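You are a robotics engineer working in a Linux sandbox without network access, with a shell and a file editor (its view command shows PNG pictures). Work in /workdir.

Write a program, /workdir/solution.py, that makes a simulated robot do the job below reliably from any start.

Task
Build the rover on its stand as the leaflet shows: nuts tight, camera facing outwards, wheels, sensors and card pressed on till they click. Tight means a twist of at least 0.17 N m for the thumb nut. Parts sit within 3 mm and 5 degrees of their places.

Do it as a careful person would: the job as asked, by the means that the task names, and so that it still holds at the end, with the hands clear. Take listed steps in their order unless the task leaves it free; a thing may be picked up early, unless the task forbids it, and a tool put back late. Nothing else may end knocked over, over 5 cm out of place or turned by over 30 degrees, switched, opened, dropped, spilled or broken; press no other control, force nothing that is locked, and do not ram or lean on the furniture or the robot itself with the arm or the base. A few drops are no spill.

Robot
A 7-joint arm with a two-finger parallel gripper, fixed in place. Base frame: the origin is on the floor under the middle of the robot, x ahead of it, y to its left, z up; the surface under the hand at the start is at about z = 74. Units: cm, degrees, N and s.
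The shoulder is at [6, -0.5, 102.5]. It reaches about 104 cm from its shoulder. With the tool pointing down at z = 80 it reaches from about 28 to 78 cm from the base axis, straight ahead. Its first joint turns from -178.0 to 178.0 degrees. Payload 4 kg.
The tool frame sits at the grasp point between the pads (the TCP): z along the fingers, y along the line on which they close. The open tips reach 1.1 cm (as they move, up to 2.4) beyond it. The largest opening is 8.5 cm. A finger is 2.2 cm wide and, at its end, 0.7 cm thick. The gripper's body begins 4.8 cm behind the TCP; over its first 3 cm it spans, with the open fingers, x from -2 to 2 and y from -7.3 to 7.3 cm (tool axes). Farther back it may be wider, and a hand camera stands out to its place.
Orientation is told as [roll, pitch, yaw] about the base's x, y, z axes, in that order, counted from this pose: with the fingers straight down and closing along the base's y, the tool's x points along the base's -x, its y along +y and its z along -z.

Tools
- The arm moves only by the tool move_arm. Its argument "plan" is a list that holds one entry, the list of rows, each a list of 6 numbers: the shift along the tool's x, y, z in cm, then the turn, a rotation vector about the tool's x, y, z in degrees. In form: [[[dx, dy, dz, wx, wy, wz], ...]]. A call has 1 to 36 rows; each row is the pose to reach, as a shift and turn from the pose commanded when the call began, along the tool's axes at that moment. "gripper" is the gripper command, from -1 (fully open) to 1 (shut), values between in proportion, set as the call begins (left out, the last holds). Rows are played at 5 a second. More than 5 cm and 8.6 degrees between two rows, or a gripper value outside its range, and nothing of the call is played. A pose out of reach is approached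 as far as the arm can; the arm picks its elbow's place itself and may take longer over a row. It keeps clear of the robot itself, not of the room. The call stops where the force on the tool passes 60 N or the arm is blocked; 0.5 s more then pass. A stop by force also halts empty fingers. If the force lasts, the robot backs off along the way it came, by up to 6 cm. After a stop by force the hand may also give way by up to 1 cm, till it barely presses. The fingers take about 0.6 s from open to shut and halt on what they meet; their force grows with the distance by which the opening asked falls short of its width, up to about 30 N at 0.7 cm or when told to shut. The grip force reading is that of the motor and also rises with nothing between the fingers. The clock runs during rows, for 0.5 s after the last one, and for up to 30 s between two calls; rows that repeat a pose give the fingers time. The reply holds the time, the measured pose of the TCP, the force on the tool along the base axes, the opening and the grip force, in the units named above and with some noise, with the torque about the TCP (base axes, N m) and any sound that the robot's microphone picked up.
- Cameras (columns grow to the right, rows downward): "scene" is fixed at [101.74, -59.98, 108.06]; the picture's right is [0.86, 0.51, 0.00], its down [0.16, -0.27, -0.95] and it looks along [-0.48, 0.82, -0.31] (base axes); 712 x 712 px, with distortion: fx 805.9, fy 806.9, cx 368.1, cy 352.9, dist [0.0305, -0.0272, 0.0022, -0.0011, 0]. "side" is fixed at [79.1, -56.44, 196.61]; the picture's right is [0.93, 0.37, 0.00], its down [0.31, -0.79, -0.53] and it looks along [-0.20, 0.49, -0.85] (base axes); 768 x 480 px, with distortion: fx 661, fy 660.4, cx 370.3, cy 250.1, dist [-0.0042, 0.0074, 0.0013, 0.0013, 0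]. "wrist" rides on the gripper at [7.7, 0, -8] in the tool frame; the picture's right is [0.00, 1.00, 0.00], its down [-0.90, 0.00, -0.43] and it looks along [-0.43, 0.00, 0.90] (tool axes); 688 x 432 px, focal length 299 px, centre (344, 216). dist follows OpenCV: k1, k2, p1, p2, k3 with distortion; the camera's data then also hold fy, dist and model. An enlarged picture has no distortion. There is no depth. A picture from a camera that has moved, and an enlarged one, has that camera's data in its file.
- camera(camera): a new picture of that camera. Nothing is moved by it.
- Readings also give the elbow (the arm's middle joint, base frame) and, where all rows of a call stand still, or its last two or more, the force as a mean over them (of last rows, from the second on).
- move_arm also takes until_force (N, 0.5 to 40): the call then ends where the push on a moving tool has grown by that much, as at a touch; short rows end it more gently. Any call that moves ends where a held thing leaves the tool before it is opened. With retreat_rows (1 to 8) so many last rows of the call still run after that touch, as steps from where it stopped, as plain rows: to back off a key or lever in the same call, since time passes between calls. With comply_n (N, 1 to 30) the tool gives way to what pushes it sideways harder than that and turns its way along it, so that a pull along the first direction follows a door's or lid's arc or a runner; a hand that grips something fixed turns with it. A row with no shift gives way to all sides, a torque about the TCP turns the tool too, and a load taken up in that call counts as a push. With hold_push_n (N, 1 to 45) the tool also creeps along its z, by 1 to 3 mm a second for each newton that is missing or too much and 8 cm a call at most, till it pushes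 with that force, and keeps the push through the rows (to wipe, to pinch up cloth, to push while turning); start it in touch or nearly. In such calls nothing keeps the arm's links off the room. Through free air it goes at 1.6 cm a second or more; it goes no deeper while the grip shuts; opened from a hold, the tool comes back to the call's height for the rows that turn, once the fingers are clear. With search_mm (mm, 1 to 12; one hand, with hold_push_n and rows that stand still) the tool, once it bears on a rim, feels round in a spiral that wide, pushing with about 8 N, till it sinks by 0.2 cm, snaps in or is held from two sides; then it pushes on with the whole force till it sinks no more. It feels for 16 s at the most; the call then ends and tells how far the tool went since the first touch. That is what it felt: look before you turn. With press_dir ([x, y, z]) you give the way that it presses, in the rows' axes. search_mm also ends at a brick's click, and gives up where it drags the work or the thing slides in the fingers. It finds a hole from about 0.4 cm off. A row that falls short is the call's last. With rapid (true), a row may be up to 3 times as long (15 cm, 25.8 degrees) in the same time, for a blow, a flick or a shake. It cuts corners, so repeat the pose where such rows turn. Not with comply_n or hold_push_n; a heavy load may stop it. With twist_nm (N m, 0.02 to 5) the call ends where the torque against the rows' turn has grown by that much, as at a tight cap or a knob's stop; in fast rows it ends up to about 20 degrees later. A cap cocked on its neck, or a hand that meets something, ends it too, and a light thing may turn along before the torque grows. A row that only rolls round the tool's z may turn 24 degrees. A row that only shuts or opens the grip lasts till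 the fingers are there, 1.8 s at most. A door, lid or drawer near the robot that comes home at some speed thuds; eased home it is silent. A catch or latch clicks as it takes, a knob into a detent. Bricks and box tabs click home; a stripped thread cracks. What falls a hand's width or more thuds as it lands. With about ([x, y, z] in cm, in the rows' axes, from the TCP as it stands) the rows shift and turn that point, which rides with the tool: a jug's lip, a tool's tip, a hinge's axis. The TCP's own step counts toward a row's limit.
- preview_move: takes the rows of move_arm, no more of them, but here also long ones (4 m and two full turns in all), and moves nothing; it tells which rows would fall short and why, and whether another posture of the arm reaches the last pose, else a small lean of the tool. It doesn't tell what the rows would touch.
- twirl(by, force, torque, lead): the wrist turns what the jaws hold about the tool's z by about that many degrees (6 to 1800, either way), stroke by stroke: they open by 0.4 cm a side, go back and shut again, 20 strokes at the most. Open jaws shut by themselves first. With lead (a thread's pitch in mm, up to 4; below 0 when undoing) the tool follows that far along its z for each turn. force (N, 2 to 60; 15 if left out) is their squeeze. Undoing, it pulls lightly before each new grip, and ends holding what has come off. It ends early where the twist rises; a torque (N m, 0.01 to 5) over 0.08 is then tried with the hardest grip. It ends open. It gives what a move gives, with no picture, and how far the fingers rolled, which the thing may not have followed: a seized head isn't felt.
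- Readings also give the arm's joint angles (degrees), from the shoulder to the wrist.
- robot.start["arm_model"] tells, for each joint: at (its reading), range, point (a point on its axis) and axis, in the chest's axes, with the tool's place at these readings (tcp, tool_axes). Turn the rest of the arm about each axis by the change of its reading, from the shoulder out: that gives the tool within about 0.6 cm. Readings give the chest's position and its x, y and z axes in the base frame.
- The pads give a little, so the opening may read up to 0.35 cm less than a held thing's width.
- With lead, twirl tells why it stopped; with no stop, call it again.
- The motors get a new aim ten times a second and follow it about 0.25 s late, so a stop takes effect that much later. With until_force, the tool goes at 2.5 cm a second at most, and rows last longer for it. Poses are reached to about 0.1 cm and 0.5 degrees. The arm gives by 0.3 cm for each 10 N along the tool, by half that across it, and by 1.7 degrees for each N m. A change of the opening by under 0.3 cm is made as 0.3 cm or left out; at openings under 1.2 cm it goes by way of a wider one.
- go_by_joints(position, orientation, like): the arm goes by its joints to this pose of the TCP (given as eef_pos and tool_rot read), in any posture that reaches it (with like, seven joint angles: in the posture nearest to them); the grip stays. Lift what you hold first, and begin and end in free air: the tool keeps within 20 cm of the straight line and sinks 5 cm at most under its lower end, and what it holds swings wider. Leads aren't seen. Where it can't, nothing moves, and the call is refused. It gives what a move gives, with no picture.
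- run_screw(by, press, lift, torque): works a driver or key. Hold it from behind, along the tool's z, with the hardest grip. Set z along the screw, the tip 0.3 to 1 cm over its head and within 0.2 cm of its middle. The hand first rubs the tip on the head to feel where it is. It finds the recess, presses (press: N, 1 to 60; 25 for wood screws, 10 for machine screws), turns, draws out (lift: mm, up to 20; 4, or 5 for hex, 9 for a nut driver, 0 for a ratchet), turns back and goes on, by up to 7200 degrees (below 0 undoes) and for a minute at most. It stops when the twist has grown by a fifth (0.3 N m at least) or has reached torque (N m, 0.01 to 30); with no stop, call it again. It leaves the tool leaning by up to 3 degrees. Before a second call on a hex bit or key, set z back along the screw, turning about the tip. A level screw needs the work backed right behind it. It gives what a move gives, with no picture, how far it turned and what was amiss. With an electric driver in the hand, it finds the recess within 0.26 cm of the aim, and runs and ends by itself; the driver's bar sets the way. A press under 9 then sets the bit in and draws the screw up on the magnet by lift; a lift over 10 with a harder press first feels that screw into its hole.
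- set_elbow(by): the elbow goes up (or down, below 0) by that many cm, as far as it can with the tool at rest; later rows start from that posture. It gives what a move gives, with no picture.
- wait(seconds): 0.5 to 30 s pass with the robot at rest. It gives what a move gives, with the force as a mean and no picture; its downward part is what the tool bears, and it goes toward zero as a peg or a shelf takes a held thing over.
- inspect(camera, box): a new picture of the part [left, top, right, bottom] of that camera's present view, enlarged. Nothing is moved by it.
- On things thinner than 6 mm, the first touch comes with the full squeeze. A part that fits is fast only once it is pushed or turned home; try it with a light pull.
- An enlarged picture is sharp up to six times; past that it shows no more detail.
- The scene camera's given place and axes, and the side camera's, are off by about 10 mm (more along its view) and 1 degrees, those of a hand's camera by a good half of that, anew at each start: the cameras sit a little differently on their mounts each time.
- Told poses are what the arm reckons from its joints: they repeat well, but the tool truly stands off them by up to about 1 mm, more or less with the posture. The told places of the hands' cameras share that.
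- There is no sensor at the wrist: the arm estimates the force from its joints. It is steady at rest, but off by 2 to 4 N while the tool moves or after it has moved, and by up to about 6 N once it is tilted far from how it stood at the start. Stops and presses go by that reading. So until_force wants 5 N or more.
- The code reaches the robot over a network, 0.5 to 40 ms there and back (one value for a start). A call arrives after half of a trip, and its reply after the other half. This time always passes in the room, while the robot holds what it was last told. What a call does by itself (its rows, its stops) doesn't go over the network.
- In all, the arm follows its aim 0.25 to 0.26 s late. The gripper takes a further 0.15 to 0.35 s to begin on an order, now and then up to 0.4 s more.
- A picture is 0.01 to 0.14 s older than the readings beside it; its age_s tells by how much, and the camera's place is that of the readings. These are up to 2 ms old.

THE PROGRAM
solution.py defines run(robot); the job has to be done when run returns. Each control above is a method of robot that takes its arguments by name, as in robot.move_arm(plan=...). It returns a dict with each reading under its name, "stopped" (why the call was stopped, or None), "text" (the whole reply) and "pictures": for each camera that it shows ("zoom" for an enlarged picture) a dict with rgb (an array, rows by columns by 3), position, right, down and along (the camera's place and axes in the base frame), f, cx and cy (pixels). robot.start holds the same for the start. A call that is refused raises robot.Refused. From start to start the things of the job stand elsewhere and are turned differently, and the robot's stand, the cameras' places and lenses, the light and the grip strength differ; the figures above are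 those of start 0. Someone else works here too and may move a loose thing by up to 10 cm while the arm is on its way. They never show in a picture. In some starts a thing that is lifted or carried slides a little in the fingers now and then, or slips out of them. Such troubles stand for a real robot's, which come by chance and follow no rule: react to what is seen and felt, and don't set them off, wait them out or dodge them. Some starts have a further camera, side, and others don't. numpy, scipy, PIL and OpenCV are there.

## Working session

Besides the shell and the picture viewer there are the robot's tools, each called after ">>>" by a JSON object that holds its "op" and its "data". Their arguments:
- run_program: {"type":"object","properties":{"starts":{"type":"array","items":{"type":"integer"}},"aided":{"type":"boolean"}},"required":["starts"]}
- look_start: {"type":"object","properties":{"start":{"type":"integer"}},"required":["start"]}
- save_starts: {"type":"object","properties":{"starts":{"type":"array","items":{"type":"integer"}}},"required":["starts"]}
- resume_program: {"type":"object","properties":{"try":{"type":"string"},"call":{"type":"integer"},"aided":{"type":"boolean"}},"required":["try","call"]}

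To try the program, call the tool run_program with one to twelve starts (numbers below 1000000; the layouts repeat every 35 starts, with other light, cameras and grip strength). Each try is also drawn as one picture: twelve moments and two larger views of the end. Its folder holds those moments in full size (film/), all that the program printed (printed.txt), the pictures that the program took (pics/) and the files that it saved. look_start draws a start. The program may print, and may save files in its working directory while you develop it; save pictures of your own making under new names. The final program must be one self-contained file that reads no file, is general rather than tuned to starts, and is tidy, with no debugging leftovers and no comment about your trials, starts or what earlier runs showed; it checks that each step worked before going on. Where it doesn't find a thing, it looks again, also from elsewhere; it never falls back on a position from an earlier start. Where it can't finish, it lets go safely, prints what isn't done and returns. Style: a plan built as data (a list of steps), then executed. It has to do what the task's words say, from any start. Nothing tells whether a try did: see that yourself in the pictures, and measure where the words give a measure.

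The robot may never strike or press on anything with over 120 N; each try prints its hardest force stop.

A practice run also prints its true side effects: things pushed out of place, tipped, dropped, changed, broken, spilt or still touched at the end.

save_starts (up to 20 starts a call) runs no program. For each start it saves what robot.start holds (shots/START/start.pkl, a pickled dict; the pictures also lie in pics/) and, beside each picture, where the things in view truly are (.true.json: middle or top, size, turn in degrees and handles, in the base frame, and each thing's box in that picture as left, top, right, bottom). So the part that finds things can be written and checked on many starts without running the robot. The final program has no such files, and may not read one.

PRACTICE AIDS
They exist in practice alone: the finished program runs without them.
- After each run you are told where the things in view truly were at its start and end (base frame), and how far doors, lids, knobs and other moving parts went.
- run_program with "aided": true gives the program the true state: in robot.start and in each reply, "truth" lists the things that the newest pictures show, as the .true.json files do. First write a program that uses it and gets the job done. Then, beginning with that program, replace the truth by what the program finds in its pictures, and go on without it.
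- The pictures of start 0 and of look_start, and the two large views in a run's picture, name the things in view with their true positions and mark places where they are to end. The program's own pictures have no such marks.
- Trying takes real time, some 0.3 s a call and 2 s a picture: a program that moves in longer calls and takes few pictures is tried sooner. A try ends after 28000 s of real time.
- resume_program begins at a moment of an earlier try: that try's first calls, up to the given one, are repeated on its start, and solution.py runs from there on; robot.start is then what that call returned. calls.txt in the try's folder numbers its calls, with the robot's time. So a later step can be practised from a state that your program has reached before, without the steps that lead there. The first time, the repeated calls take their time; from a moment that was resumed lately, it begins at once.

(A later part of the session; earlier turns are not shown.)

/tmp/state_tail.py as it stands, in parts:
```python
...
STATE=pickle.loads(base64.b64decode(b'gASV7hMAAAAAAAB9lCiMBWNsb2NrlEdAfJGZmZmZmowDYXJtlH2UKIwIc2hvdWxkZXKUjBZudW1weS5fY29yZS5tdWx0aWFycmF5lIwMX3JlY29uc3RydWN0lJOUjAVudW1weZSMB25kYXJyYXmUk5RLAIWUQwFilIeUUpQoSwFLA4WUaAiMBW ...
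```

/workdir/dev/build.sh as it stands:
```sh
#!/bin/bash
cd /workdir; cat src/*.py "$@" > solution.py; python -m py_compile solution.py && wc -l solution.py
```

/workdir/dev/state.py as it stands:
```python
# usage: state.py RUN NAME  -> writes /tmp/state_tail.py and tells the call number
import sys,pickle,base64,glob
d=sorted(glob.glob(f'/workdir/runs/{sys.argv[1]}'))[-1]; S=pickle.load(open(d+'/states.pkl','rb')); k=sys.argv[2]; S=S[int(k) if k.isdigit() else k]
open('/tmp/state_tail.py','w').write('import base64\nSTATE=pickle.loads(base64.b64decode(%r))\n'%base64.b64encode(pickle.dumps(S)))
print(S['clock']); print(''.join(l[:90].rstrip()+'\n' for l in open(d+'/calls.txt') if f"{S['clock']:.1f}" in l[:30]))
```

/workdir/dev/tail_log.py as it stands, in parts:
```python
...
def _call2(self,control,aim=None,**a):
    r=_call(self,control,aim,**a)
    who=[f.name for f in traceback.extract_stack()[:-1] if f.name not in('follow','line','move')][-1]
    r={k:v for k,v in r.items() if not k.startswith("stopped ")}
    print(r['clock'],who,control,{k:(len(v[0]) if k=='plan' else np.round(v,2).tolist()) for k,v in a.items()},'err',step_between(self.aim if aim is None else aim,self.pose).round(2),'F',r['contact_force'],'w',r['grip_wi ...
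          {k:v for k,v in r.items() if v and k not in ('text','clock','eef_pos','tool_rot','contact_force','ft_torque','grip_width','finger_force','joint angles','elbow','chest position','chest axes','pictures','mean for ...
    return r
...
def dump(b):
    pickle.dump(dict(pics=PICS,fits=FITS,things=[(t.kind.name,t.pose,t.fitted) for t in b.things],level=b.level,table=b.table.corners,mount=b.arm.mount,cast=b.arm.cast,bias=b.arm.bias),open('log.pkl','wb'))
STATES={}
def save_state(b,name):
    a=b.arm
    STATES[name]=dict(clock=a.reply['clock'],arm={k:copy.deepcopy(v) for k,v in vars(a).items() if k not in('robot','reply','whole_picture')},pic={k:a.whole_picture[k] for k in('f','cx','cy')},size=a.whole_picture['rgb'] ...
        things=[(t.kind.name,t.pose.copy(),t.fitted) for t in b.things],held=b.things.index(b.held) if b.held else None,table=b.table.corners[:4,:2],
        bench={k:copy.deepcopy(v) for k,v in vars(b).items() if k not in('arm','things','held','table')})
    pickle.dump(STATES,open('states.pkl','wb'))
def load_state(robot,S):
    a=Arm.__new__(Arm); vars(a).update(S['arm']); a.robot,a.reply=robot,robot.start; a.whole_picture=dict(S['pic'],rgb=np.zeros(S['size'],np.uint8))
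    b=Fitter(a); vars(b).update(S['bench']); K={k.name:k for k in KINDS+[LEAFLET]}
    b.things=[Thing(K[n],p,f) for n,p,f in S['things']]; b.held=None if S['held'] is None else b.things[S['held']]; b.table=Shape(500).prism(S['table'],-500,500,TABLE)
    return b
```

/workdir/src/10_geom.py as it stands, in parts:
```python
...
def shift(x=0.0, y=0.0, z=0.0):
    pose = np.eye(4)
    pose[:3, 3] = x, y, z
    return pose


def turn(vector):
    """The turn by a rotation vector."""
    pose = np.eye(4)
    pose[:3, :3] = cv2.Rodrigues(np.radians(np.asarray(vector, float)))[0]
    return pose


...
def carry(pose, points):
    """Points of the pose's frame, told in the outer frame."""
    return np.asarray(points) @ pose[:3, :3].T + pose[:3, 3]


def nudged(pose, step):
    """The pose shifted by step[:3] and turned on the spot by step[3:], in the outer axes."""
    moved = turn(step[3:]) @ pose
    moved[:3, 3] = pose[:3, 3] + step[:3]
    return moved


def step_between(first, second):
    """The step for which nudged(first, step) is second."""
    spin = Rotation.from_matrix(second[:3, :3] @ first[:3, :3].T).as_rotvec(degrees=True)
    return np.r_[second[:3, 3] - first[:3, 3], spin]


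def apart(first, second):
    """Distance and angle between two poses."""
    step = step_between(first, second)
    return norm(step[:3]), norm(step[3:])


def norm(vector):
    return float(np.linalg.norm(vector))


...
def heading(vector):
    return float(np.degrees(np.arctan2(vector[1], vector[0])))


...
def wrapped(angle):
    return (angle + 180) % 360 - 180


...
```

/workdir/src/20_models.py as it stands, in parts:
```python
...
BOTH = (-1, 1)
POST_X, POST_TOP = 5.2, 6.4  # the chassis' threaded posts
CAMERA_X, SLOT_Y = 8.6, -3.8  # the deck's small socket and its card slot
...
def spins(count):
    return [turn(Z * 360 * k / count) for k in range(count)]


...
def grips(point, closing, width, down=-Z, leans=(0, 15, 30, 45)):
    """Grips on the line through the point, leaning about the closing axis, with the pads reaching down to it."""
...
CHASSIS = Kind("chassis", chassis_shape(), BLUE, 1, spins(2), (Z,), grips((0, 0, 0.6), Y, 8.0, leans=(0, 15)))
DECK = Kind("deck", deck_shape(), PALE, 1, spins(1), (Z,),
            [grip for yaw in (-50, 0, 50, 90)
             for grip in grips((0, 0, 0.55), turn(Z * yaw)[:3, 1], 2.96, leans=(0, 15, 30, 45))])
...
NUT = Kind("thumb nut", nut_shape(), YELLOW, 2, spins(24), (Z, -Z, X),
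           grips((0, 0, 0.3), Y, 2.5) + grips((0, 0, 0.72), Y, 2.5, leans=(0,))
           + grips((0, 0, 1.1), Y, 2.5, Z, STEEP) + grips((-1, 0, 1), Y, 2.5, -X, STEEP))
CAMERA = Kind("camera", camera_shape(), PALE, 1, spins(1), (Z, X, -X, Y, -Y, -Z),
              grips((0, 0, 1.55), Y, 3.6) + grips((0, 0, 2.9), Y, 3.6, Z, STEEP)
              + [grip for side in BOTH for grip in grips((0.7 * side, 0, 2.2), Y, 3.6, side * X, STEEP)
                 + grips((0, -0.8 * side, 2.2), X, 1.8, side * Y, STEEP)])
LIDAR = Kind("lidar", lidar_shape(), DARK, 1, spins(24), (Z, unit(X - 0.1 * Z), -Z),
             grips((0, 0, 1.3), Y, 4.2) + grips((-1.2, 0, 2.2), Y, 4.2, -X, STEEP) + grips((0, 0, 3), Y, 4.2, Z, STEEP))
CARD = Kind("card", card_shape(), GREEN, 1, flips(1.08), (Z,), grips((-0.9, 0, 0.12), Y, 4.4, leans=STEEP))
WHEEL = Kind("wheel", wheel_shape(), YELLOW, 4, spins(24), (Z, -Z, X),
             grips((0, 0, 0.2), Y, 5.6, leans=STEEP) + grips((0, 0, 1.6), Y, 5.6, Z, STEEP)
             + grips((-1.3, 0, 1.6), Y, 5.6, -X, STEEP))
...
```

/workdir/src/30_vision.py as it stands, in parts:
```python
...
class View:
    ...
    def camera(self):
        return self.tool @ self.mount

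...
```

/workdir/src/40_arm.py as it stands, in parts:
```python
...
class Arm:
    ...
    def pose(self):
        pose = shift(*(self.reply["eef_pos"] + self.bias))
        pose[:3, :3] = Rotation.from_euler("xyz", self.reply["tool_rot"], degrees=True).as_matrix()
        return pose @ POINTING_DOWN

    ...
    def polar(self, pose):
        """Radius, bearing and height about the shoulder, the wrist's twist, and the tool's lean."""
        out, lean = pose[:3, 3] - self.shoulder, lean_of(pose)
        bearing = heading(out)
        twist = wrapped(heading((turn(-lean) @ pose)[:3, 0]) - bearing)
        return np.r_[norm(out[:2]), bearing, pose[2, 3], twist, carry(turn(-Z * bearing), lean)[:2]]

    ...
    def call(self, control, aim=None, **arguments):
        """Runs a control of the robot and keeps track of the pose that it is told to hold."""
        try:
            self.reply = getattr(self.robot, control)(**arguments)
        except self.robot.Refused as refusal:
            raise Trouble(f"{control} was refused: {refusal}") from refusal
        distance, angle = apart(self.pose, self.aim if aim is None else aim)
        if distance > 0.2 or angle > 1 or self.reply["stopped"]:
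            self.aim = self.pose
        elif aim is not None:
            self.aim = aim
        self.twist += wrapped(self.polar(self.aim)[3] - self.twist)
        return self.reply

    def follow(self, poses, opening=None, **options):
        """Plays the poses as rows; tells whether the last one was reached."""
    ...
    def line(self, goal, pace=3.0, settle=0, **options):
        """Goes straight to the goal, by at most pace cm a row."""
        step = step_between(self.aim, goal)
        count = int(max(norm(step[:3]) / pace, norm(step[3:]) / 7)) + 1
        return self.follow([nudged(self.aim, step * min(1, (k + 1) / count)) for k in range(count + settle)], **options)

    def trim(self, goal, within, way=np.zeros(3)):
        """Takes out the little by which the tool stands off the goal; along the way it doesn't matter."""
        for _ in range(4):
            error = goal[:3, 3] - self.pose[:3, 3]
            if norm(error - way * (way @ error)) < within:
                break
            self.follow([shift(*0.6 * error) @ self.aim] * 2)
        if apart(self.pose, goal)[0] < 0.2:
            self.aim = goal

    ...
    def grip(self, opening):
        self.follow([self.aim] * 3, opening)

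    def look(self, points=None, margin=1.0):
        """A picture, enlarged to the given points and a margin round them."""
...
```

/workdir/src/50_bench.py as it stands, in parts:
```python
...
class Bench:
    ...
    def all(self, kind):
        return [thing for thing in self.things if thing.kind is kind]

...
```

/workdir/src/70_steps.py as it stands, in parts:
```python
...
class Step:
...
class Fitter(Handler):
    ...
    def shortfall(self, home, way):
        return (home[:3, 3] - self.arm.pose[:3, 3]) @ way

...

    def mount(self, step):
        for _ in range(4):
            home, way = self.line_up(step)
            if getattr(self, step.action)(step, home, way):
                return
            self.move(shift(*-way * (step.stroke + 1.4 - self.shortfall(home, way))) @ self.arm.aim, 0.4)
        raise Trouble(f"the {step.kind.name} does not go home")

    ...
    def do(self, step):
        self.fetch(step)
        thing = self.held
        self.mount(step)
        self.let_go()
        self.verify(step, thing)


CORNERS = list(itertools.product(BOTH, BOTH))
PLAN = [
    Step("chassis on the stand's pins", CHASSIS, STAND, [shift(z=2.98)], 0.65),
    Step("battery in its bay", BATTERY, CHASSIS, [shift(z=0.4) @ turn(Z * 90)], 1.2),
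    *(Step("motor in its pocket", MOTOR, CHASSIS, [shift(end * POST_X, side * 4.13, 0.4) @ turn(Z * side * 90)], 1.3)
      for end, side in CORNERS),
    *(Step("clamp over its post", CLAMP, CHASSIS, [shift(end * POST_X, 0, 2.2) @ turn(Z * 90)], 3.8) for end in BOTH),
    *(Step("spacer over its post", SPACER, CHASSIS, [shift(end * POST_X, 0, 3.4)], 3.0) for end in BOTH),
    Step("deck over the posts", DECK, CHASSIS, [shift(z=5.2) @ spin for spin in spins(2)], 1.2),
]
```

```bash
cd /workdir; grep -h twirl runs/011_start38/moves.txt runs/012_start38/moves.txt | cut -c1-600; cat > dev/tail_b.py <<'EOF'
def run(robot):
    global BENCH
    b=BENCH=load_state(robot,STATE); arm=b.arm
    def rep(n,full=False):
        r=arm.reply; print(n,r['clock'],'dz',round(b.shortfall(home,way),2),(arm.pose-home)[:2,3].round(2),'tw',round(arm.polar(arm.pose)[3]),'F',r['contact_force'],'T',r['ft_torque'][2],'w',r['grip_width'],[l[:110] for l in r['text'].split('\n') if not l.startswith(('clock','eef','tool_','contact_','ft_','grip_','finger_','joint','elbow','chest','mean'))])
    try:
        way=-Z; home=shift(z=-1.05)@arm.aim
        arm.line(home,0.1,until_force=5); rep('touch')
        z=b.shortfall(home,way)-0.08
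        arm.line(shift(z=z)@home@turn(Z*60),twist_nm=0.4); rep('turn'); tot=60
        for k in range(30):
            arm.grip(3.3); z=max(0,z-0.1/3)
            arm.aim=arm.pose
            arm.line(shift(z=z)@home@turn(Z*-60))
            if z>0.12:
                arm.grip(1.5); 
                ok=arm.line(shift(z=z-.03)@home@turn(Z*60),twist_nm=0.4); tot+=120
                if not ok: rep(tot)
            else:
                if 'near' not in STATES: save_state(b,'near')
                arm.call('twirl',by=70,force=20,torque=0.25,lead=1); rep('twirl')
                if 'no stop' not in arm.reply['text'] and 'twist' in arm.reply['text']: break
        save_state(b,'end')
        arm.aim=arm.pose; arm.grip(1.5)
        for k in range(14):
            arm.follow([arm.aim@turn(Z*a) for a in (2,4,4,4,4,4)]); rep('t')
        b.look(b.held.cloud,1.5)
    except Exception: print(traceback.format_exc())
    dump(b)
EOF
bash dev/build.sh dev/tail_log.py /tmp/state_tail.py dev/tail_b.py
```

```text
498.7 run twirl {'by': 360, 'force': 20, 'torque': 0.25, 'lead': 1.0} err [-0.05 -0.12 -0.09  0.14  0.7   0.29] F [0.5, 1.0, 0.2] w 3.73 0.2 j [51, 41, 34, 88, -25, 60, -139] {'fingers rolled': 360.0, 'strokes': 3}
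558.8 run twirl {'by': 1080, 'force': 20, 'torque': 0.25, 'lead': 1.0} err [0. 0. 0. 0. 0. 0.] F [-0.6, 1.2, -0.1] w 3.73 0.1 j [56, 44, 44, 89, -33, 62, -173] {'fingers rolled': 760.0, 'strokes': 5}
617.9 run twirl {'by': 1080, 'force': 20, 'torque': 0.25, 'lead': 1.0} err [ 0.01  0.07 -0.11 -0.08 -0.12 -0.5 ] F [-0.2, 0.6, 0.1] w 3.6 0.0 j [56, 44, 44, 89, -34, 62, -173] {'fingers rolled': 720.0, 'strokes': 5}
619.3 run twirl {'by': 1080, 'force': 20, 'torque': 0.25, 'lead': 1.0} err [0. 0. 0. 0. 0. 0.] F [0.1, 1.0, 1.1] w 0.0 30.4 j [56, 44, 44, 89, -34, 62, -173] {'stopped': 'the grip shut on nothing'}
1422 solution.py
```

>>> {"op": "resume_program", "data": {"try": "012_start38", "call": 340}}

```text
start 38: the program ran to its end; ended at 796 s after 106 calls; force stops 0; side effects: rv nut0 is still touched; picture: runs/014_start38/film.png
truly, at the start (base frame, cm): rover chassis middle [43.6, 39.2, 77.2], turned 16.0 degrees; gear motor middle [61.8, 18.6, 75.1], turned -26.0 degrees; gear motor middle [56.7, 3.2, 75.1], turned -34.0 degrees; gear motor middle [69.6, 21.4, 75.1], turned -29.0 degrees; gear motor middle [63.9, 6.4, 75.1], turned -53.0 degrees; battery pack middle [25.9, 65.0, 75.1], turned -142.0 degrees; motor clamp middle [54.1, 54.0, 74.6], turned 163.0 degrees; deck spacer middle [83.0, 6.6, 74.9], turned 60.0 degrees; motor clamp middle [67.7, 30.3, 74.6], turned -137.0 degrees; deck spacer middle [83.9, -12.4, 74.9], turned 132.0 degrees; rover deck middle [36.6, 59.8, 74.8], turned -39.0 degrees; rover wheel middle [78.7, -0.6, 74.9], turned 172.0 degrees; rover wheel middle [73.4, 11.2, 74.9], turned -126.0 degrees; rover wheel middle [90.3, 5.7, 74.9], turned 129.0 degrees; rover wheel middle [82.4, 29.3, 74.9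], turned -130.0 degrees; thumb nut middle [53.2, 13.1, 74.6], turned -172.0 degrees
truly, at the end (base frame, cm): rover chassis middle [53.6, 29.6, 80.2], turned -46.0 degrees; gear motor middle [59.9, 30.5, 78.5], turned 74.0 degrees; gear motor middle [52.5, 23.2, 78.5], turned 59.0 degrees; gear motor middle [47.3, 28.6, 78.5], turned 67.0 degrees; gear motor middle [54.7, 35.9, 78.5], turned 77.0 degrees; battery pack middle [53.7, 29.6, 78.5], turned 134.0 degrees; motor clamp middle [57.3, 33.2, 79.8], turned 134.0 degrees; motor clamp middle [49.9, 25.9, 79.8], turned 134.0 degrees; rover deck middle [54.7, 30.5, 83.0], turned -46.0 degrees; rover wheel middle [78.7, -0.6, 74.9], turned 172.0 degrees; rover wheel middle [73.4, 11.2, 74.9], turned -126.0 degrees; rover wheel middle [90.3, 5.7, 74.9], turned 129.0 degrees; rover wheel middle [82.4, 29.3, 74.9], turned -130.0 degrees; thumb nut middle [49.9, 25.9, 83.2], turned -3.0 degrees; thumb nut middle [46.5, 15.7, 74.6], turned -33.0 degrees; lidar middle [92.3, 14.6, 76.0], turned -31.0 degrees
[0.5, 1.0, 0.0] T 0.12 w 3.6 ['fingers rolled: 70.0', 'strokes: 2']
twirl 636.4 dz -0.05 [-0.11 -0.02] tw -11 F [-0.2, 2.3, -0.2] T 0.17 w 3.73 ['fingers rolled: 70.0', 'strokes: 2']
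twirl 647.6 dz 0.01 [ 0.02 -0.03] tw -10 F [0.6, 0.7, 0.1] T 0.04 w 3.76 ['fingers rolled: 70.0', 'strokes: 2']
twirl 659.1 dz 0.01 [-0.05 -0.02] tw -10 F [0.5, 1.8, 0.2] T 0.06 w 3.73 ['fingers rolled: 70.0', 'strokes: 2']
twirl 670.7 dz 0.0 [-0.01 -0.04] tw -10 F [1.1, 2.0, -1.7] T 0.07 w 3.76 ['fingers rolled: 70.0', 'strokes: 2']
twirl 681.9 dz -0.06 [ 0.01 -0.04] tw -10 F [-0.3, 3.2, 0.1] T -0.11 w 3.76 ['fingers rolled: 70.0', 'strokes: 2']
twirl 693.3 dz -0.01 [-0.03 -0.01] tw -10 F [-0.1, 1.9, -0.4] T 0.15 w 3.73 ['fingers rolled: 70.0', 'strokes: 2']
twirl 704.6 dz -0.01 [-0.05 -0.03] tw -10 F [0.6, 1.4, 0.5] T 0.11 w 3.76 ['fingers rolled: 70.0', 'strokes: 2']
twirl 716.0 dz 0.01 [-0.06 -0.04] tw -10 F [1.9, 0.5, 0.2] T 0.08 w 3.76 ['fingers rolled: 70.0', 'strokes: 2']
twirl 727.3 dz -0.03 [-0.03 -0.04] tw -10 F [0.7, 1.5, 0.0] T 0.03 w 3.73 ['fingers rolled: 70.0', 'strokes: 2']
twirl 738.8 dz -0.03 [ 0.02 -0.03] tw -10 F [0.2, 0.2, 1.1] T 0.02 w 3.73 ['fingers rolled: 70.0', 'strokes: 2']
twirl 752.9 dz 0.04 [-0.04 -0.01] tw -11 F [0.6, 1.1, -0.5] T 0.08 w 3.76 ['fingers rolled: 70.0', 'strokes: 2']
twirl 769.9 dz 0.03 [-0.17 -0.05] tw 33 F [0.7, 1.5, 0.3] T 0.08 w 3.73 ['fingers rolled: 17.0', 'strokes: 2', 'stopped: the twist at the wrist rose to the torque asked for']
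t 773.3 dz 0.03 [-0.18 -0.05] tw 29 F [-0.5, 1.1, -1.0] T 0.23 w 2.44 []
t 775.0 dz 0.03 [-0.18 -0.04] tw 25 F [-0.2, 0.7, -0.1] T 0.21 w 2.44 []
t 776.8 dz 0.03 [-0.19 -0.04] tw 21 F [-0.1, 1.2, 0.3] T 0.18 w 2.44 []
t 778.5 dz 0.03 [-0.19 -0.03] tw 17 F [-0.1, 0.6, -0.5] T 0.3 w 2.44 []
t 780.2 dz 0.03 [-0.2  -0.03] tw 13 F [3.0, 0.3, 1.5] T 0.21 w 2.44 []
t 782.0 dz 0.02 [-0.2  -0.03] tw 9 F [0.1, 1.9, -0.4] T 0.2 w 2.48 []
t 783.7 dz 0.02 [-0.2  -0.02] tw 5 F [0.4, 0.7, 0.5] T 0.12 w 2.48 []
t 785.4 dz 0.0 [-0.24 -0.05] tw 1 F [-1.2, 4.1, 0.3] T 0.24 w 2.48 []
t 787.2 dz 0.0 [-0.24 -0.03] tw -3 F [0.0, 3.8, 0.0] T 0.25 w 2.48 []
t 788.9 dz -0.01 [-0.23 -0.03] tw -7 F [-1.5, 0.8, 0.2] T 0.1 w 2.48 []
t 790.6 dz -0.01 [-0.2  -0.03] tw -11 F [-1.3, 5.0, -1.3] T 0.07 w 2.44 []
t 792.9 dz -0.01 [-0.22 -0.02] tw -15 F [-0.9, 3.7, -0.1] T 0.04 w 2.41 []
t 794.6 dz -0.01 [-0.26  0.  ] tw -19 F [-0.7, 3.0, 0.2] T 0.28 w 2.44 []
t 796.4 dz -0.01 [-0.26  0.  ] tw -23 F [-1.4, 3.3, -0.5] T 0.27 w 2.44 []
```

```bash
cd /workdir; head -12 runs/014_start38/printed.txt | cut -c1-220; ls runs/014_start38 runs/014_start38/film runs/014_start38/pics | head -50; tail -30 runs/014_start38/calls.txt | cut -c1-250 | head -20
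```

```text
touch 459.5 dz 0.56 [-0.03 -0.01] tw 0 F [0.6, 0.9, 1.1] T 0.17 w 2.44 ['stopped in row 10: the force on the tool changed by as much as was asked; the commanded pose now lies on the r']
turn 461.9 dz 0.54 [-0.02 -0.02] tw -60 F [-3.0, 0.2, 2.8] T -0.01 w 2.44 []
twirl 591.2 dz 0.1 [-0.06 -0.02] tw -10 F [0.1, 2.1, -0.4] T 0.14 w 3.63 ['fingers rolled: 70.0', 'strokes: 2']
twirl 602.6 dz 0.04 [-0.03 -0.02] tw -10 F [-0.2, 1.7, 0.1] T 0.07 w 3.76 ['fingers rolled: 70.0', 'strokes: 2']
twirl 614.0 dz 0.06 [-0.03 -0.02] tw -10 F [0.9, 0.0, -0.4] T 0.03 w 3.76 ['fingers rolled: 70.0', 'strokes: 2']
twirl 625.2 dz 0.06 [-0.07  0.  ] tw -10 F [0.5, 1.0, 0.0] T 0.12 w 3.6 ['fingers rolled: 70.0', 'strokes: 2']
twirl 636.4 dz -0.05 [-0.11 -0.02] tw -11 F [-0.2, 2.3, -0.2] T 0.17 w 3.73 ['fingers rolled: 70.0', 'strokes: 2']
twirl 647.6 dz 0.01 [ 0.02 -0.03] tw -10 F [0.6, 0.7, 0.1] T 0.04 w 3.76 ['fingers rolled: 70.0', 'strokes: 2']
twirl 659.1 dz 0.01 [-0.05 -0.02] tw -10 F [0.5, 1.8, 0.2] T 0.06 w 3.73 ['fingers rolled: 70.0', 'strokes: 2']
twirl 670.7 dz 0.0 [-0.01 -0.04] tw -10 F [1.1, 2.0, -1.7] T 0.07 w 3.76 ['fingers rolled: 70.0', 'strokes: 2']
twirl 681.9 dz -0.06 [ 0.01 -0.04] tw -10 F [-0.3, 3.2, 0.1] T -0.11 w 3.76 ['fingers rolled: 70.0', 'strokes: 2']
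twirl 693.3 dz -0.01 [-0.03 -0.01] tw -10 F [-0.1, 1.9, -0.4] T 0.15 w 3.73 ['fingers rolled: 70.0', 'strokes: 2']
runs/014_start38:
calls.txt
film
film.png
log.pkl
moves.txt
pics
printed.txt
solution.py
states.pkl

runs/014_start38/film:
00_456s.png
01_482s.png
02_508s.png
03_538s.png
04_566s.png
05_603s.png
06_636s.png
07_671s.png
08_706s.png
09_753s.png
10_793s.png
11_796s.png

runs/014_start38/pics:
496_zoom.json
496_zoom.png
417 708.8 s move_arm
418 716.0 s twirl
419 717.5 s move_arm
420 720.1 s move_arm
421 727.3 s twirl
422 728.9 s move_arm
423 731.7 s move_arm
424 738.8 s twirl
425 740.2 s move_arm
426 742.7 s move_arm
427 752.9 s twirl
428 754.2 s move_arm
429 756.7 s move_arm
430 769.9 s twirl
431 771.6 s move_arm
432 773.3 s move_arm
433 775.0 s move_arm
434 776.8 s move_arm
435 778.5 s move_arm
436 780.2 s move_arm
```

View /workdir/runs/014_start38/film.png

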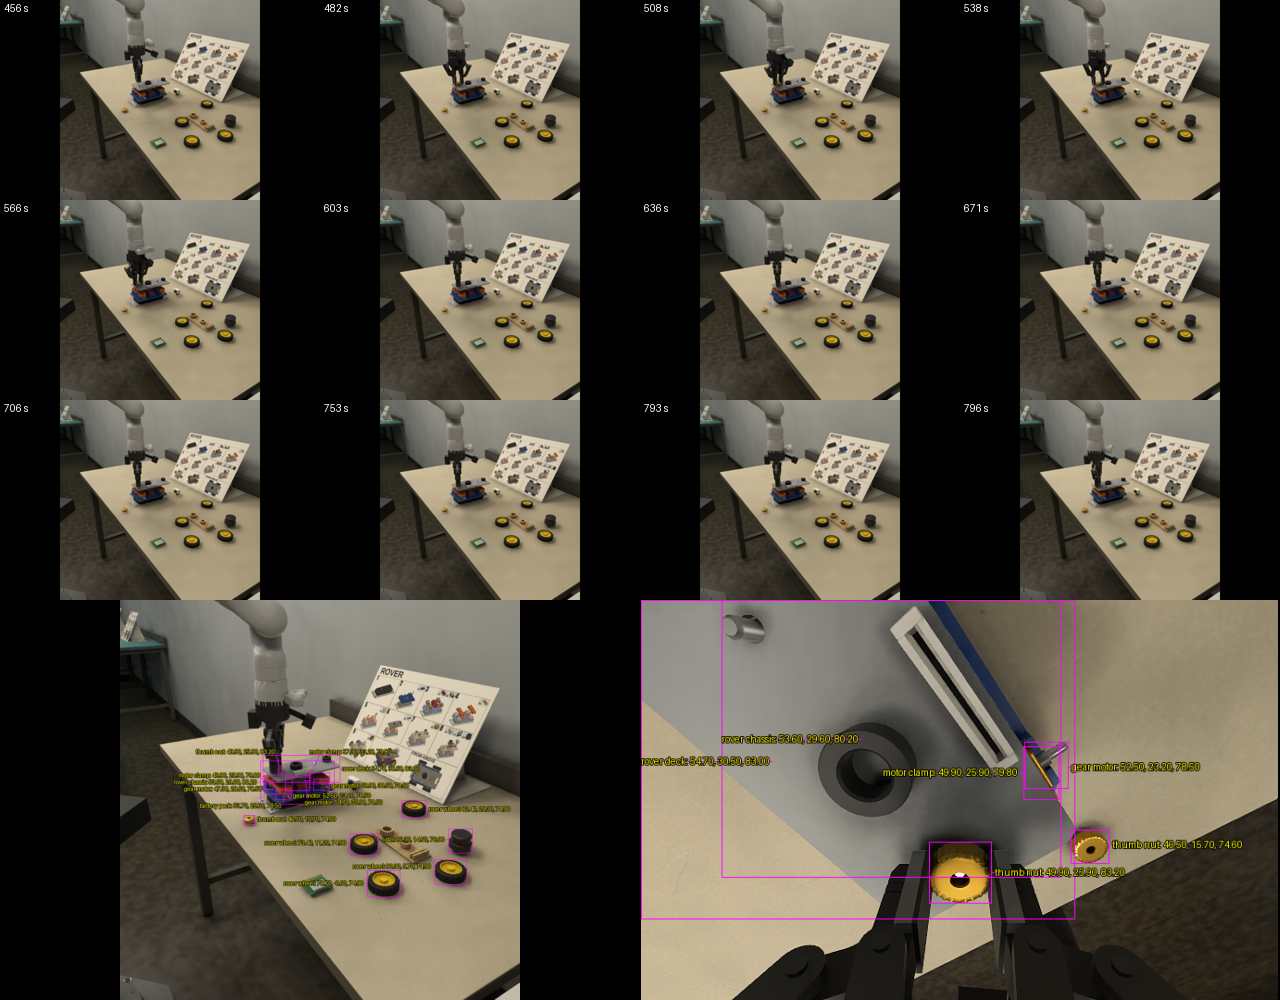

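```bash
cd /workdir; cp /tmp/state_tail.py /tmp/state_nut.py; python dev/state.py 014_start38 near; cat > dev/tail_b.py <<'EOF'
def run(robot):
    global BENCH
    b=BENCH=load_state(robot,STATE); arm=b.arm; arm.aim=arm.pose; home=arm.pose; way=-Z
    def rep(n,full=False):
        r=arm.reply; t=robot.camera(camera='wrist')['truth']; t=t['things'] if isinstance(t,dict) else t
        nut=[x for x in t if 'nut' in x['name'] and x['centre'][2]>80]
        print(n,'tw',round(arm.polar(arm.pose)[3],1),'F',r['contact_force'],'T',r['ft_torque'][2],'w',r['grip_width'],r['finger_force'],[(x['centre'],x['yaw']) for x in nut],[x['yaw'] for x in t if 'deck' in x['name'] and 'rover' in x['name']],[l[:110] for l in r['text'].split('\n') if not l.startswith(('clock','eef','tool_','contact_','ft_','grip_','finger_','joint','elbow','chest','mean'))])
        if full: print(nut)
    try:
        rep('open',True); arm.follow([arm.aim]*8,0); rep('shut')
        for k in range(20):
            arm.follow([arm.aim@turn(Z*a) for a in (3,6,6,6,6,6,6,6)]); rep('t')
    except Exception: print(traceback.format_exc())
EOF
bash dev/build.sh dev/tail_log.py /tmp/state_tail.py dev/tail_b.py
```

```text
584.1
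384 584.1 s move_arm

1406 solution.py
```

>>> {"op": "resume_program", "data": {"try": "014_start38", "call": 426, "aided": true}}

```text
start 38: the program ran to its end; ended at 789 s after 43 calls; force stops 0; side effects: rv nut0 is still touched; picture: runs/015_start38/film.png
truly, at the start (base frame, cm): rover chassis middle [43.6, 39.2, 77.2], turned 16.0 degrees; gear motor middle [61.8, 18.6, 75.1], turned -26.0 degrees; gear motor middle [56.7, 3.2, 75.1], turned -34.0 degrees; gear motor middle [69.6, 21.4, 75.1], turned -29.0 degrees; gear motor middle [63.9, 6.4, 75.1], turned -53.0 degrees; battery pack middle [25.9, 65.0, 75.1], turned -142.0 degrees; motor clamp middle [54.1, 54.0, 74.6], turned 163.0 degrees; deck spacer middle [83.0, 6.6, 74.9], turned 60.0 degrees; motor clamp middle [67.7, 30.3, 74.6], turned -137.0 degrees; deck spacer middle [83.9, -12.4, 74.9], turned 132.0 degrees; rover deck middle [36.6, 59.8, 74.8], turned -39.0 degrees; rover wheel middle [78.7, -0.6, 74.9], turned 172.0 degrees; rover wheel middle [73.4, 11.2, 74.9], turned -126.0 degrees; rover wheel middle [90.3, 5.7, 74.9], turned 129.0 degrees; rover wheel middle [82.4, 29.3, 74.9], turned -130.0 degrees; thumb nut middle [53.2, 13.1, 74.6], turned -172.0 degrees
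truly, at the end (base frame, cm): rover chassis middle [53.6, 29.6, 80.2], turned -46.0 degrees; gear motor middle [59.9, 30.5, 78.5], turned 51.0 degrees; gear motor middle [52.5, 23.2, 78.5], turned 38.0 degrees; gear motor middle [47.3, 28.6, 78.5], turned 47.0 degrees; gear motor middle [54.7, 35.9, 78.5], turned 59.0 degrees; battery pack middle [53.7, 29.6, 78.5], turned 134.0 degrees; motor clamp middle [57.3, 33.2, 79.8], turned 134.0 degrees; motor clamp middle [49.9, 25.9, 79.8], turned 134.0 degrees; rover deck middle [54.7, 30.5, 83.0], turned -46.0 degrees; rover wheel middle [78.7, -0.6, 74.9], turned 172.0 degrees; rover wheel middle [73.4, 11.2, 74.9], turned -126.0 degrees; rover wheel middle [90.3, 5.7, 74.9], turned 129.0 degrees; rover wheel middle [82.4, 29.3, 74.9], turned -130.0 degrees; thumb nut middle [49.9, 25.9, 83.2], turned 17.0 degrees; thumb nut middle [46.5, 15.7, 74.6], turned -33.0 degrees; lidar middle [92.3, 14.6, 76.0], turned -31.0 degrees
open tw 59.6 F [-0.2, 0.0, -2.1] T 0.09 w 3.33 0.0 [([50.0, 25.8, 83.2], 121.0)] [-44.0] []
[{'name': 'thumb nut', 'centre': [50.0, 25.8, 83.2], 'size': [2.5, 2.5, 1.3], 'yaw': 121.0, 'tilt': 0, 'foot_top_z': [82.6, 83.9]}]
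shut tw 59.7 F [-0.4, 2.4, -1.1] T 0.02 w 2.48 39.6 [([50.0, 25.8, 83.2], 121.0)] [-44.0] []
t tw 53.6 F [0.1, 2.2, -0.4] T 0.06 w 2.48 39.0 [([50.0, 25.8, 83.2], 115.0)] [-44.0] []
t tw 47.6 F [-0.7, 0.6, 0.3] T 0.13 w 2.48 39.8 [([50.0, 25.8, 83.2], 109.0)] [-44.0] []
t tw 41.8 F [-0.8, 1.0, -0.6] T 0.14 w 2.48 40.0 [([50.0, 25.8, 83.2], 103.0)] [-44.0] []
t tw 36.0 F [-0.4, 1.8, -0.7] T 0.23 w 2.48 40.5 [([50.0, 25.8, 83.2], 97.0)] [-44.0] []
t tw 29.8 F [0.5, 1.5, -1.3] T 0.12 w 2.48 39.9 [([50.0, 25.8, 83.2], 91.0)] [-44.0] []
t tw 24.0 F [0.5, 0.2, -0.2] T 0.12 w 2.48 40.1 [([50.0, 25.8, 83.2], 85.0)] [-44.0] []
t tw 18.0 F [-0.1, 0.7, 1.3] T 0.25 w 2.48 39.8 [([50.0, 25.8, 83.2], 79.0)] [-44.0] []
t tw 11.7 F [0.0, 1.5, 0.3] T 0.16 w 2.48 39.4 [([49.9, 25.8, 83.2], 73.0)] [-45.0] []
t tw 6.0 F [0.9, 1.8, 0.5] T 0.03 w 2.48 39.6 [([49.9, 25.8, 83.2], 67.0)] [-45.0] []
t tw -0.2 F [-0.8, 0.4, 0.1] T 0.07 w 2.48 39.5 [([49.9, 25.8, 83.2], 61.0)] [-45.0] []
t tw -6.1 F [-0.2, 1.7, -1.2] T 0.13 w 2.48 39.4 [([49.9, 25.8, 83.2], 55.0)] [-45.0] []
t tw -12.1 F [-0.1, 0.5, -1.2] T 0.19 w 2.48 40.2 [([49.9, 25.9, 83.2], 50.0)] [-46.0] []
t tw -18.1 F [-1.0, 3.0, -0.6] T 0.14 w 2.48 39.2 [([49.9, 25.9, 83.2], 46.0)] [-46.0] []
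t tw -24.5 F [0.5, 1.3, 1.0] T 0.09 w 2.44 39.2 [([49.9, 25.9, 83.2], 46.0)] [-46.0] []
t tw -30.1 F [0.8, 1.4, -0.2] T 0.16 w 2.41 39.9 [([49.9, 25.9, 83.2], 45.0)] [-46.0] []
t tw -36.0 F [1.4, 1.0, 0.3] T 0.28 w 2.41 39.5 [([49.9, 25.9, 83.2], 39.0)] [-46.0] []
t tw -41.8 F [0.7, 1.6, -0.6] T 0.2 w 2.41 39.9 [([49.9, 25.9, 83.2], 34.0)] [-46.0] []
t tw -48.1 F [0.1, 1.8, -0.2] T 0.24 w 2.41 39.9 [([49.9, 25.9, 83.2], 28.0)] [-46.0] []
t tw -54.2 F [1.4, 0.0, 0.5] T 0.2 w 2.44 39.8 [([49.9, 25.9, 83.2], 23.0)] [-46.0] []
t tw -59.8 F [0.5, 1.7, -0.9] T 0.22 w 2.44 39.5 [([49.9, 25.9, 83.2], 17.0)] [-46.0] []
```

```bash
cd /workdir; cat > dev/tail_b.py <<'EOF'
def run(robot):
    global BENCH
    b=BENCH=load_state(robot,STATE); arm=b.arm; arm.aim=arm.pose; home=shift(z=-0.4)@arm.pose; way=-Z
    def rep(n,full=False):
        r=arm.reply; t=robot.camera(camera='wrist')['truth']; t=t['things'] if isinstance(t,dict) else t
        nut=[x for x in t if 'nut' in x['name'] and x['centre'][2]>80]
        T=[robot.wait(seconds=2 if full else 0.5)['ft_torque'][2] for _ in range(10)]
        print(n,'tw',round(arm.polar(arm.pose)[3],1),'F',r['contact_force'],'T',np.mean(T).round(3),np.std(T).round(3),'w',r['grip_width'],[(x['centre'][2],x['yaw']) for x in nut],[x['yaw'] for x in t if 'deck' in x['name'] and 'rover' in x['name']],[l[:110] for l in r['text'].split('\n') if not l.startswith(('clock','eef','tool_','contact_','ft_','grip_','finger_','joint','elbow','chest','mean'))])
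    try:
        rep('open',True); arm.line(home)
        for s in range(4):
            arm.follow([arm.aim]*4,0); rep('shut')
            for k in range(4):
                arm.line(arm.aim@turn(Z*30)); rep('t')
            arm.grip(3.3); rep('open'); arm.line(home)
    except Exception: print(traceback.format_exc())
EOF
bash dev/build.sh dev/tail_log.py /tmp/state_tail.py dev/tail_b.py
```

```text
1409 solution.py
```

>>> {"op": "resume_program", "data": {"try": "014_start38", "call": 426, "aided": true}}

```text
start 38: the program ran to its end; ended at 1069 s after 304 calls; force stops 0; side effects: none; picture: runs/016_start38/film.png
truly, at the start (base frame, cm): rover chassis middle [43.6, 39.2, 77.2], turned 16.0 degrees; gear motor middle [61.8, 18.6, 75.1], turned -26.0 degrees; gear motor middle [56.7, 3.2, 75.1], turned -34.0 degrees; gear motor middle [69.6, 21.4, 75.1], turned -29.0 degrees; gear motor middle [63.9, 6.4, 75.1], turned -53.0 degrees; battery pack middle [25.9, 65.0, 75.1], turned -142.0 degrees; motor clamp middle [54.1, 54.0, 74.6], turned 163.0 degrees; deck spacer middle [83.0, 6.6, 74.9], turned 60.0 degrees; motor clamp middle [67.7, 30.3, 74.6], turned -137.0 degrees; deck spacer middle [83.9, -12.4, 74.9], turned 132.0 degrees; rover deck middle [36.6, 59.8, 74.8], turned -39.0 degrees; rover wheel middle [78.7, -0.6, 74.9], turned 172.0 degrees; rover wheel middle [73.4, 11.2, 74.9], turned -126.0 degrees; rover wheel middle [90.3, 5.7, 74.9], turned 129.0 degrees; rover wheel middle [82.4, 29.3, 74.9], turned -130.0 degrees; thumb nut middle [53.2, 13.1, 74.6], turned -172.0 degrees
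truly, at the end (base frame, cm): rover chassis middle [53.6, 29.6, 80.2], turned -46.0 degrees; gear motor middle [59.9, 30.5, 78.5], turned 65.0 degrees; gear motor middle [52.5, 23.3, 78.5], turned 41.0 degrees; gear motor middle [47.3, 28.6, 78.5], turned 47.0 degrees; gear motor middle [54.7, 35.9, 78.5], turned 69.0 degrees; battery pack middle [53.7, 29.6, 78.5], turned 134.0 degrees; motor clamp middle [57.3, 33.2, 79.8], turned 134.0 degrees; motor clamp middle [49.9, 26.0, 79.8], turned 134.0 degrees; rover deck middle [54.6, 30.5, 83.0], turned -46.0 degrees; rover wheel middle [78.7, -0.6, 74.9], turned 172.0 degrees; rover wheel middle [73.4, 11.2, 74.9], turned -126.0 degrees; rover wheel middle [90.3, 5.7, 74.9], turned 129.0 degrees; rover wheel middle [82.4, 29.3, 74.9], turned -130.0 degrees; thumb nut middle [49.9, 25.9, 83.2], turned -64.0 degrees; thumb nut middle [46.5, 15.7, 74.6], turned -33.0 degrees; lidar middle [92.3, 14.6, 76.0], turned -31.0 degrees
open tw 59.6 F [-0.2, 0.0, -2.1] T 0.068 0.004 w 3.33 [(83.2, 121.0)] [-44.0] []
shut tw 59.7 F [-1.0, 2.1, 1.1] T 0.102 0.004 w 2.48 [(83.2, 121.0)] [-44.0] []
t tw 29.8 F [1.0, 0.8, 0.0] T 0.089 0.014 w 2.48 [(83.2, 91.0)] [-45.0] []
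t tw -0.4 F [-1.0, 0.8, 0.9] T 0.04 0.031 w 2.48 [(83.2, 61.0)] [-45.0] []
t tw -30.1 F [0.3, 0.7, -0.8] T -0.039 0.01 w 2.48 [(83.2, 35.0)] [-46.0] []
t tw -59.8 F [0.5, -0.4, -0.4] T 0.159 0.048 w 2.41 [(83.2, 17.0)] [-46.0] []
open tw -60.3 F [-0.1, 0.2, -0.3] T 0.087 0.005 w 3.27 [(83.2, 17.0)] [-46.0] []
shut tw 59.8 F [-2.7, 1.3, -0.9] T 0.109 0.007 w 2.41 [(83.2, 17.0)] [-45.0] []
t tw 30.4 F [-2.4, 0.4, -0.4] T 0.302 0.049 w 2.44 [(83.2, -8.0)] [-46.0] []
t tw -0.1 F [-0.1, 3.4, -0.7] T 0.134 0.011 w 2.41 [(83.2, -15.0)] [-46.0] []
t tw -29.8 F [-0.4, 0.8, 0.3] T 0.295 0.011 w 2.44 [(83.2, -40.0)] [-46.0] []
t tw -60.1 F [2.7, 0.1, -0.7] T 0.247 0.018 w 2.48 [(83.2, -62.0)] [-46.0] []
open tw -60.4 F [-0.4, 0.4, -1.1] T 0.126 0.005 w 3.37 [(83.2, -62.0)] [-46.0] []
shut tw 59.9 F [-2.8, 1.4, 2.6] T 0.124 0.014 w 2.48 [(83.2, -62.0)] [-45.0] []
t tw 30.1 F [-1.9, 0.0, -0.9] T 0.206 0.075 w 2.48 [(83.2, -64.0)] [-46.0] []
t tw 0.2 F [-2.2, 3.3, -1.3] T 0.24 0.054 w 2.48 [(83.2, -64.0)] [-46.0] []
t tw -29.6 F [1.8, 3.0, -0.2] T 0.109 0.058 w 2.48 [(83.2, -64.0)] [-46.0] []
t tw -59.8 F [0.6, -0.5, -1.7] T 0.185 0.036 w 2.48 [(83.2, -64.0)] [-46.0] []
open tw -60.2 F [-0.9, -0.4, -0.1] T 0.088 0.004 w 3.37 [(83.2, -64.0)] [-46.0] []
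shut tw 59.8 F [-2.8, 1.1, 0.7] T 0.105 0.013 w 2.48 [(83.2, -64.0)] [-45.0] []
t tw 30.0 F [-1.4, 1.5, -1.1] T 0.212 0.032 w 2.48 [(83.2, -64.0)] [-46.0] []
t tw 0.1 F [-0.6, 2.9, -1.2] T 0.116 0.045 w 2.48 [(83.2, -64.0)] [-46.0] []
t tw -29.7 F [0.6, 2.6, 0.0] T 0.089 0.064 w 2.48 [(83.2, -64.0)] [-46.0] []
t tw -60.0 F [1.7, -1.6, -0.2] T 0.112 0.02 w 2.48 [(83.2, -64.0)] [-46.0] []
open tw -60.2 F [0.0, 0.7, -0.5] T -0.031 0.005 w 3.37 [(83.2, -64.0)] [-46.0] []
```

```bash
cd /workdir; python - <<'EOF'
import re
p='src/20_models.py'; s=open(p).read()
s=s.replace("""grips((0, 0, 0.3), Y, 2.5) + grips((0, 0, 0.72), Y, 2.5, leans=(0,))
           + grips""","""grips((0, 0, 0.3), Y, 2.5) + grips""")
open(p,'w').write(s)
p='src/40_arm.py'; s=open(p).read()
s=s.replace("""        distance, angle = apart(self.pose, self.aim if aim is None else aim)
        if distance > 0.2 or angle > 1 or self.reply["stopped"]:
            self.aim = self.pose
        elif aim is not None:
            self.aim = aim
""","""        distance, angle = (np.inf, 0) if aim is None or self.reply["stopped"] else apart(self.pose, aim)
        self.aim = aim if distance < 0.2 and angle < 1 else self.pose
""")
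s=s.replace("""            error = goal[:3, 3] - self.pose[:3, 3]
            if norm(error - way * (way @ error)) < within:
                break
            self.follow([shift(*0.6 * error) @ self.aim] * 2)
""","""            error = step_between(self.pose, goal)
            if norm(error[:3] - way * (way @ error[:3])) < within and norm(error[3:]) < 0.5:
                break
            self.follow([nudged(self.aim, 0.6 * error)] * 2)
""")
open(p,'w').write(s)
p='src/70_steps.py'; s=open(p).read()
s=s.replace("""    def mount(self, step):""","""    def press(self, step, home, way):
        arm = self.arm
        arm.line(shift(*way * 0.1) @ home, 0.15, until_force=7)
        print('   touch', step.title, step_between(home, arm.pose), arm.reply['contact_force'], extra(arm.reply))
        if self.shortfall(home, way) > step.stroke - 0.25:
            return False
        arm.line(shift(*way * 1.2) @ home, 0.1, until_force=24)
        print('   press', step.title, step_between(home, arm.pose), arm.reply['contact_force'], extra(arm.reply))
        return True

    def screw(self, step, home, way):
        arm, deck = self.arm, self.all(DECK)[0]
        across = heading(deck.pose[:3, 0]) - heading(home[:3, 0])
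        axis = carry(self.in_hand, (0, 0, 0.8))
        def rolled(angle):
            return home @ shift(*axis) @ turn(Z * angle) @ shift(*-axis)
        middle = min((wrapped(-across), wrapped(180 - across)), key=lambda angle: abs(arm.polar(rolled(angle))[3]))
        arm.line(shift(z=step.stroke + 0.25) @ rolled(middle - 45))
        arm.trim(shift(z=step.stroke + 0.25) @ rolled(middle - 45), 0.04, way)
        arm.line(rolled(middle - 45), 0.1, until_force=5)
        print('   touch', step.title, step_between(rolled(middle - 45), arm.pose), arm.reply['contact_force'], extra(arm.reply))
        height = self.shortfall(home, way) - 0.08
        arm.follow([shift(z=height) @ rolled(middle + angle) for angle in range(-39, 46, 6)], twist_nm=0.4)
        arm.grip(3.3)
        start = rolled(middle - 45) @ shift(*axis[:2])
        for stroke in range(45):
            arm.line(start)
            arm.call("twirl", by=90, force=20, torque=0.33, lead=1)
            if arm.reply["stopped"]:
                print('   twirl', stroke, step_between(start, arm.pose), extra(arm.reply))
                break
        return True

    def mount(self, step):""")
s=s.replace("""for spin in spins(2)], 1.2),
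""","""for spin in spins(2)], 1.2),
    *(Step("thumb nut tight on its post", NUT, DECK, [shift(end * POST_X, 0, 0.4)], 0.8, "screw") for end in BOTH),
    Step("camera in its socket, facing outwards", CAMERA, DECK, [shift(CAMERA_X, 0, 0.4)], 1.2, "press"),
    Step("card in its slot", CARD, DECK, [shift(0, SLOT_Y, 2.5) @ turn(Z * 90) @ turn(Y * 90) @ shift(z=-0.54)], 0.9, "press", X),
    Step("lidar in its socket", LIDAR, DECK, [shift(z=0.52)], 1.1, "press"),
    *(Step("wheel on its shaft", WHEEL, CHASSIS, [shift(end * POST_X, side * 5.62, 1.5) @ turn(X * side * -90)], 1.0, "press")
      for end, side in CORNERS),
""")
open(p,'w').write(s)
EOF
cat >> dev/tail_log.py <<'EOF'
def extra(r):
    return [l[:100] for l in r['text'].split('\n') if not l.startswith(('clock','eef','tool_','contact_','ft_','grip_','finger_','joint','elbow','chest','mean'))]
EOF
cat > dev/tail_b.py <<'EOF'
def run(robot):
    global BENCH
    b=BENCH=load_state(robot,STATE); arm=b.arm
    try:
        for i,step in list(enumerate(PLAN))[FROM:TO]:
            print(step.title,arm.reply['clock']); b.do(step); save_state(b,i+1)
    except Exception: print(traceback.format_exc())
    dump(b)
EOF
python dev/state.py 010_start38 11; echo "FROM,TO=11,20" > /tmp/ft.py; bash dev/build.sh dev/tail_log.py /tmp/state_tail.py /tmp/ft.py dev/tail_b.py
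```

```text
435.4
320 435.4 s move_arm
321 435.4 s inspect

1439 solution.py
```

>>> {"op": "resume_program", "data": {"try": "010_start38", "call": 321}}

```text
start 38: the program ran to its end; ended at 1047 s after 156 calls; force stops 0; side effects: none; picture: runs/017_start38/film.png
truly, at the start (base frame, cm): rover chassis middle [43.6, 39.2, 77.2], turned 16.0 degrees; gear motor middle [61.8, 18.6, 75.1], turned -26.0 degrees; gear motor middle [56.7, 3.2, 75.1], turned -34.0 degrees; gear motor middle [69.6, 21.4, 75.1], turned -29.0 degrees; gear motor middle [63.9, 6.4, 75.1], turned -53.0 degrees; battery pack middle [25.9, 65.0, 75.1], turned -142.0 degrees; motor clamp middle [54.1, 54.0, 74.6], turned 163.0 degrees; deck spacer middle [83.0, 6.6, 74.9], turned 60.0 degrees; motor clamp middle [67.7, 30.3, 74.6], turned -137.0 degrees; deck spacer middle [83.9, -12.4, 74.9], turned 132.0 degrees; rover deck middle [36.6, 59.8, 74.8], turned -39.0 degrees; rover wheel middle [78.7, -0.6, 74.9], turned 172.0 degrees; rover wheel middle [73.4, 11.2, 74.9], turned -126.0 degrees; rover wheel middle [90.3, 5.7, 74.9], turned 129.0 degrees; rover wheel middle [82.4, 29.3, 74.9], turned -130.0 degrees; thumb nut middle [53.2, 13.1, 74.6], turned -172.0 degrees
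truly, at the end (base frame, cm): rover chassis middle [53.6, 29.6, 80.2], turned -44.0 degrees; gear motor middle [59.9, 30.6, 78.5], turned 83.0 degrees; gear motor middle [52.7, 23.2, 78.5], turned 40.0 degrees; gear motor middle [47.3, 28.5, 78.5], turned 51.0 degrees; gear motor middle [54.5, 35.9, 78.5], turned 89.0 degrees; battery pack middle [53.6, 29.5, 78.5], turned 135.0 degrees; motor clamp middle [57.3, 33.3, 79.8], turned 136.0 degrees; motor clamp middle [50.0, 25.9, 79.8], turned 136.0 degrees; rover deck middle [54.6, 30.5, 83.0], turned -44.0 degrees; rover wheel middle [78.7, -0.6, 74.9], turned 172.0 degrees; rover wheel middle [73.4, 11.2, 74.9], turned -126.0 degrees; rover wheel middle [90.3, 5.7, 74.9], turned 129.0 degrees; rover wheel middle [82.4, 29.3, 74.9], turned -130.0 degrees; thumb nut middle [50.0, 25.8, 83.2], turned 64.0 degrees; thumb nut middle [57.2, 33.3, 83.2], turned 90.0 degrees; lidar middle [92.3, 14.6, 76.0], turned -31.0 degrees
thumb nut tight on its post 435.4
  [2] fetch thumb nut p1 0.65 [ 0.02 -0.   -0.    0.    0.    0.  ]
  [3] pick thumb nut p2 0.66 [ 0.01  0.01 -0.   -0.    0.    0.  ]
  [4] check_grasp thumb nut p3 0.57 [-0.01  0.02 -0.    0.   -0.02  0.  ]
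  [5] check_grasp thumb nut p4 0.61 [-0.01 -0.   -0.    0.   -0.02  0.  ]
  [6] line_up deck p5 0.66 [ 0.    0.01  0.05 -0.    0.    0.01]
   touch thumb nut tight on its post [ 0.004 -0.046  0.556 -0.216  0.024  0.262] [0.3, 1.2, -0.4] ['stopped in row 9: the force on the tool changed by as much as was asked; the commanded pose now lies']
   twirl 25 [ -0.088   0.005   0.006  -0.3     0.162 -13.938] ['fingers rolled: 2.0', 'strokes: 2', 'stopped: the twist at the wrist rose to the torque asked for']
  [7] verify thumb nut p6 0.68 [-0.04  0.03  0.    0.   -0.    0.  ]
   verify [-0.039  0.03   0.     0.001 -0.001  0.   ] 0.68
thumb nut tight on its post 757.0
  [9] fetch thumb nut p8 0.66 [ 0.03 -0.01 -0.   -0.   -0.   -0.  ]
  [10] pick thumb nut p9 0.64 [-0.02  0.01  0.   -0.    0.   -0.  ]
  [11] check_grasp thumb nut p10 0.60 [-0.04  0.01 -0.   -0.01 -0.01 -0.  ]
  [12] check_grasp thumb nut p11 0.61 [-0.01  0.    0.   -0.01 -0.01 -0.  ]
  [13] line_up deck p12 0.61 [-0.03 -0.01  0.01  0.    0.    0.19]
   touch thumb nut tight on its post [ 0.011 -0.04   0.587  0.068 -0.054 -0.139] [0.9, 1.2, 0.5] ['stopped in row 11: the force on the tool changed by as much as was asked; the commanded pose now lie']
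   twirl 22 [ -0.029  -0.102   0.008   0.401   0.189 -17.637] ['fingers rolled: 53.0', 'strokes: 2', 'stopped: the twist at the wrist rose to the torque asked for']
  [14] verify thumb nut p13 0.69 [-0.05  0.01  0.   -0.   -0.    0.  ]
   verify [-0.05   0.014  0.    -0.    -0.     0.   ] 0.69
camera in its socket, facing outwards 1047.0
Traceback (most recent call last):
  File "solution.py", line 1437, in run
    print(step.title,arm.reply['clock']); b.do(step); save_state(b,i+1)
                                          ~~~~^^^^^^
  File "solution.py", line 1351, in do
    self.fetch(step)
    ~~~~~~~~~~^^^^^^
  File "solution.py", line 1253, in fetch
    self.travel(self.viewpoint(thing.middle, 8 + thing.shape.radius))
                ~~~~~~~~~~~~~~^^^^^^^^^^^^^^^^^^^^^^^^^^^^^^^^^^^^^^
  File "solution.py", line 1003, in viewpoint
    raise Trouble("there is no place to look from")
<run_path>.Trouble: there is no place to look from
```

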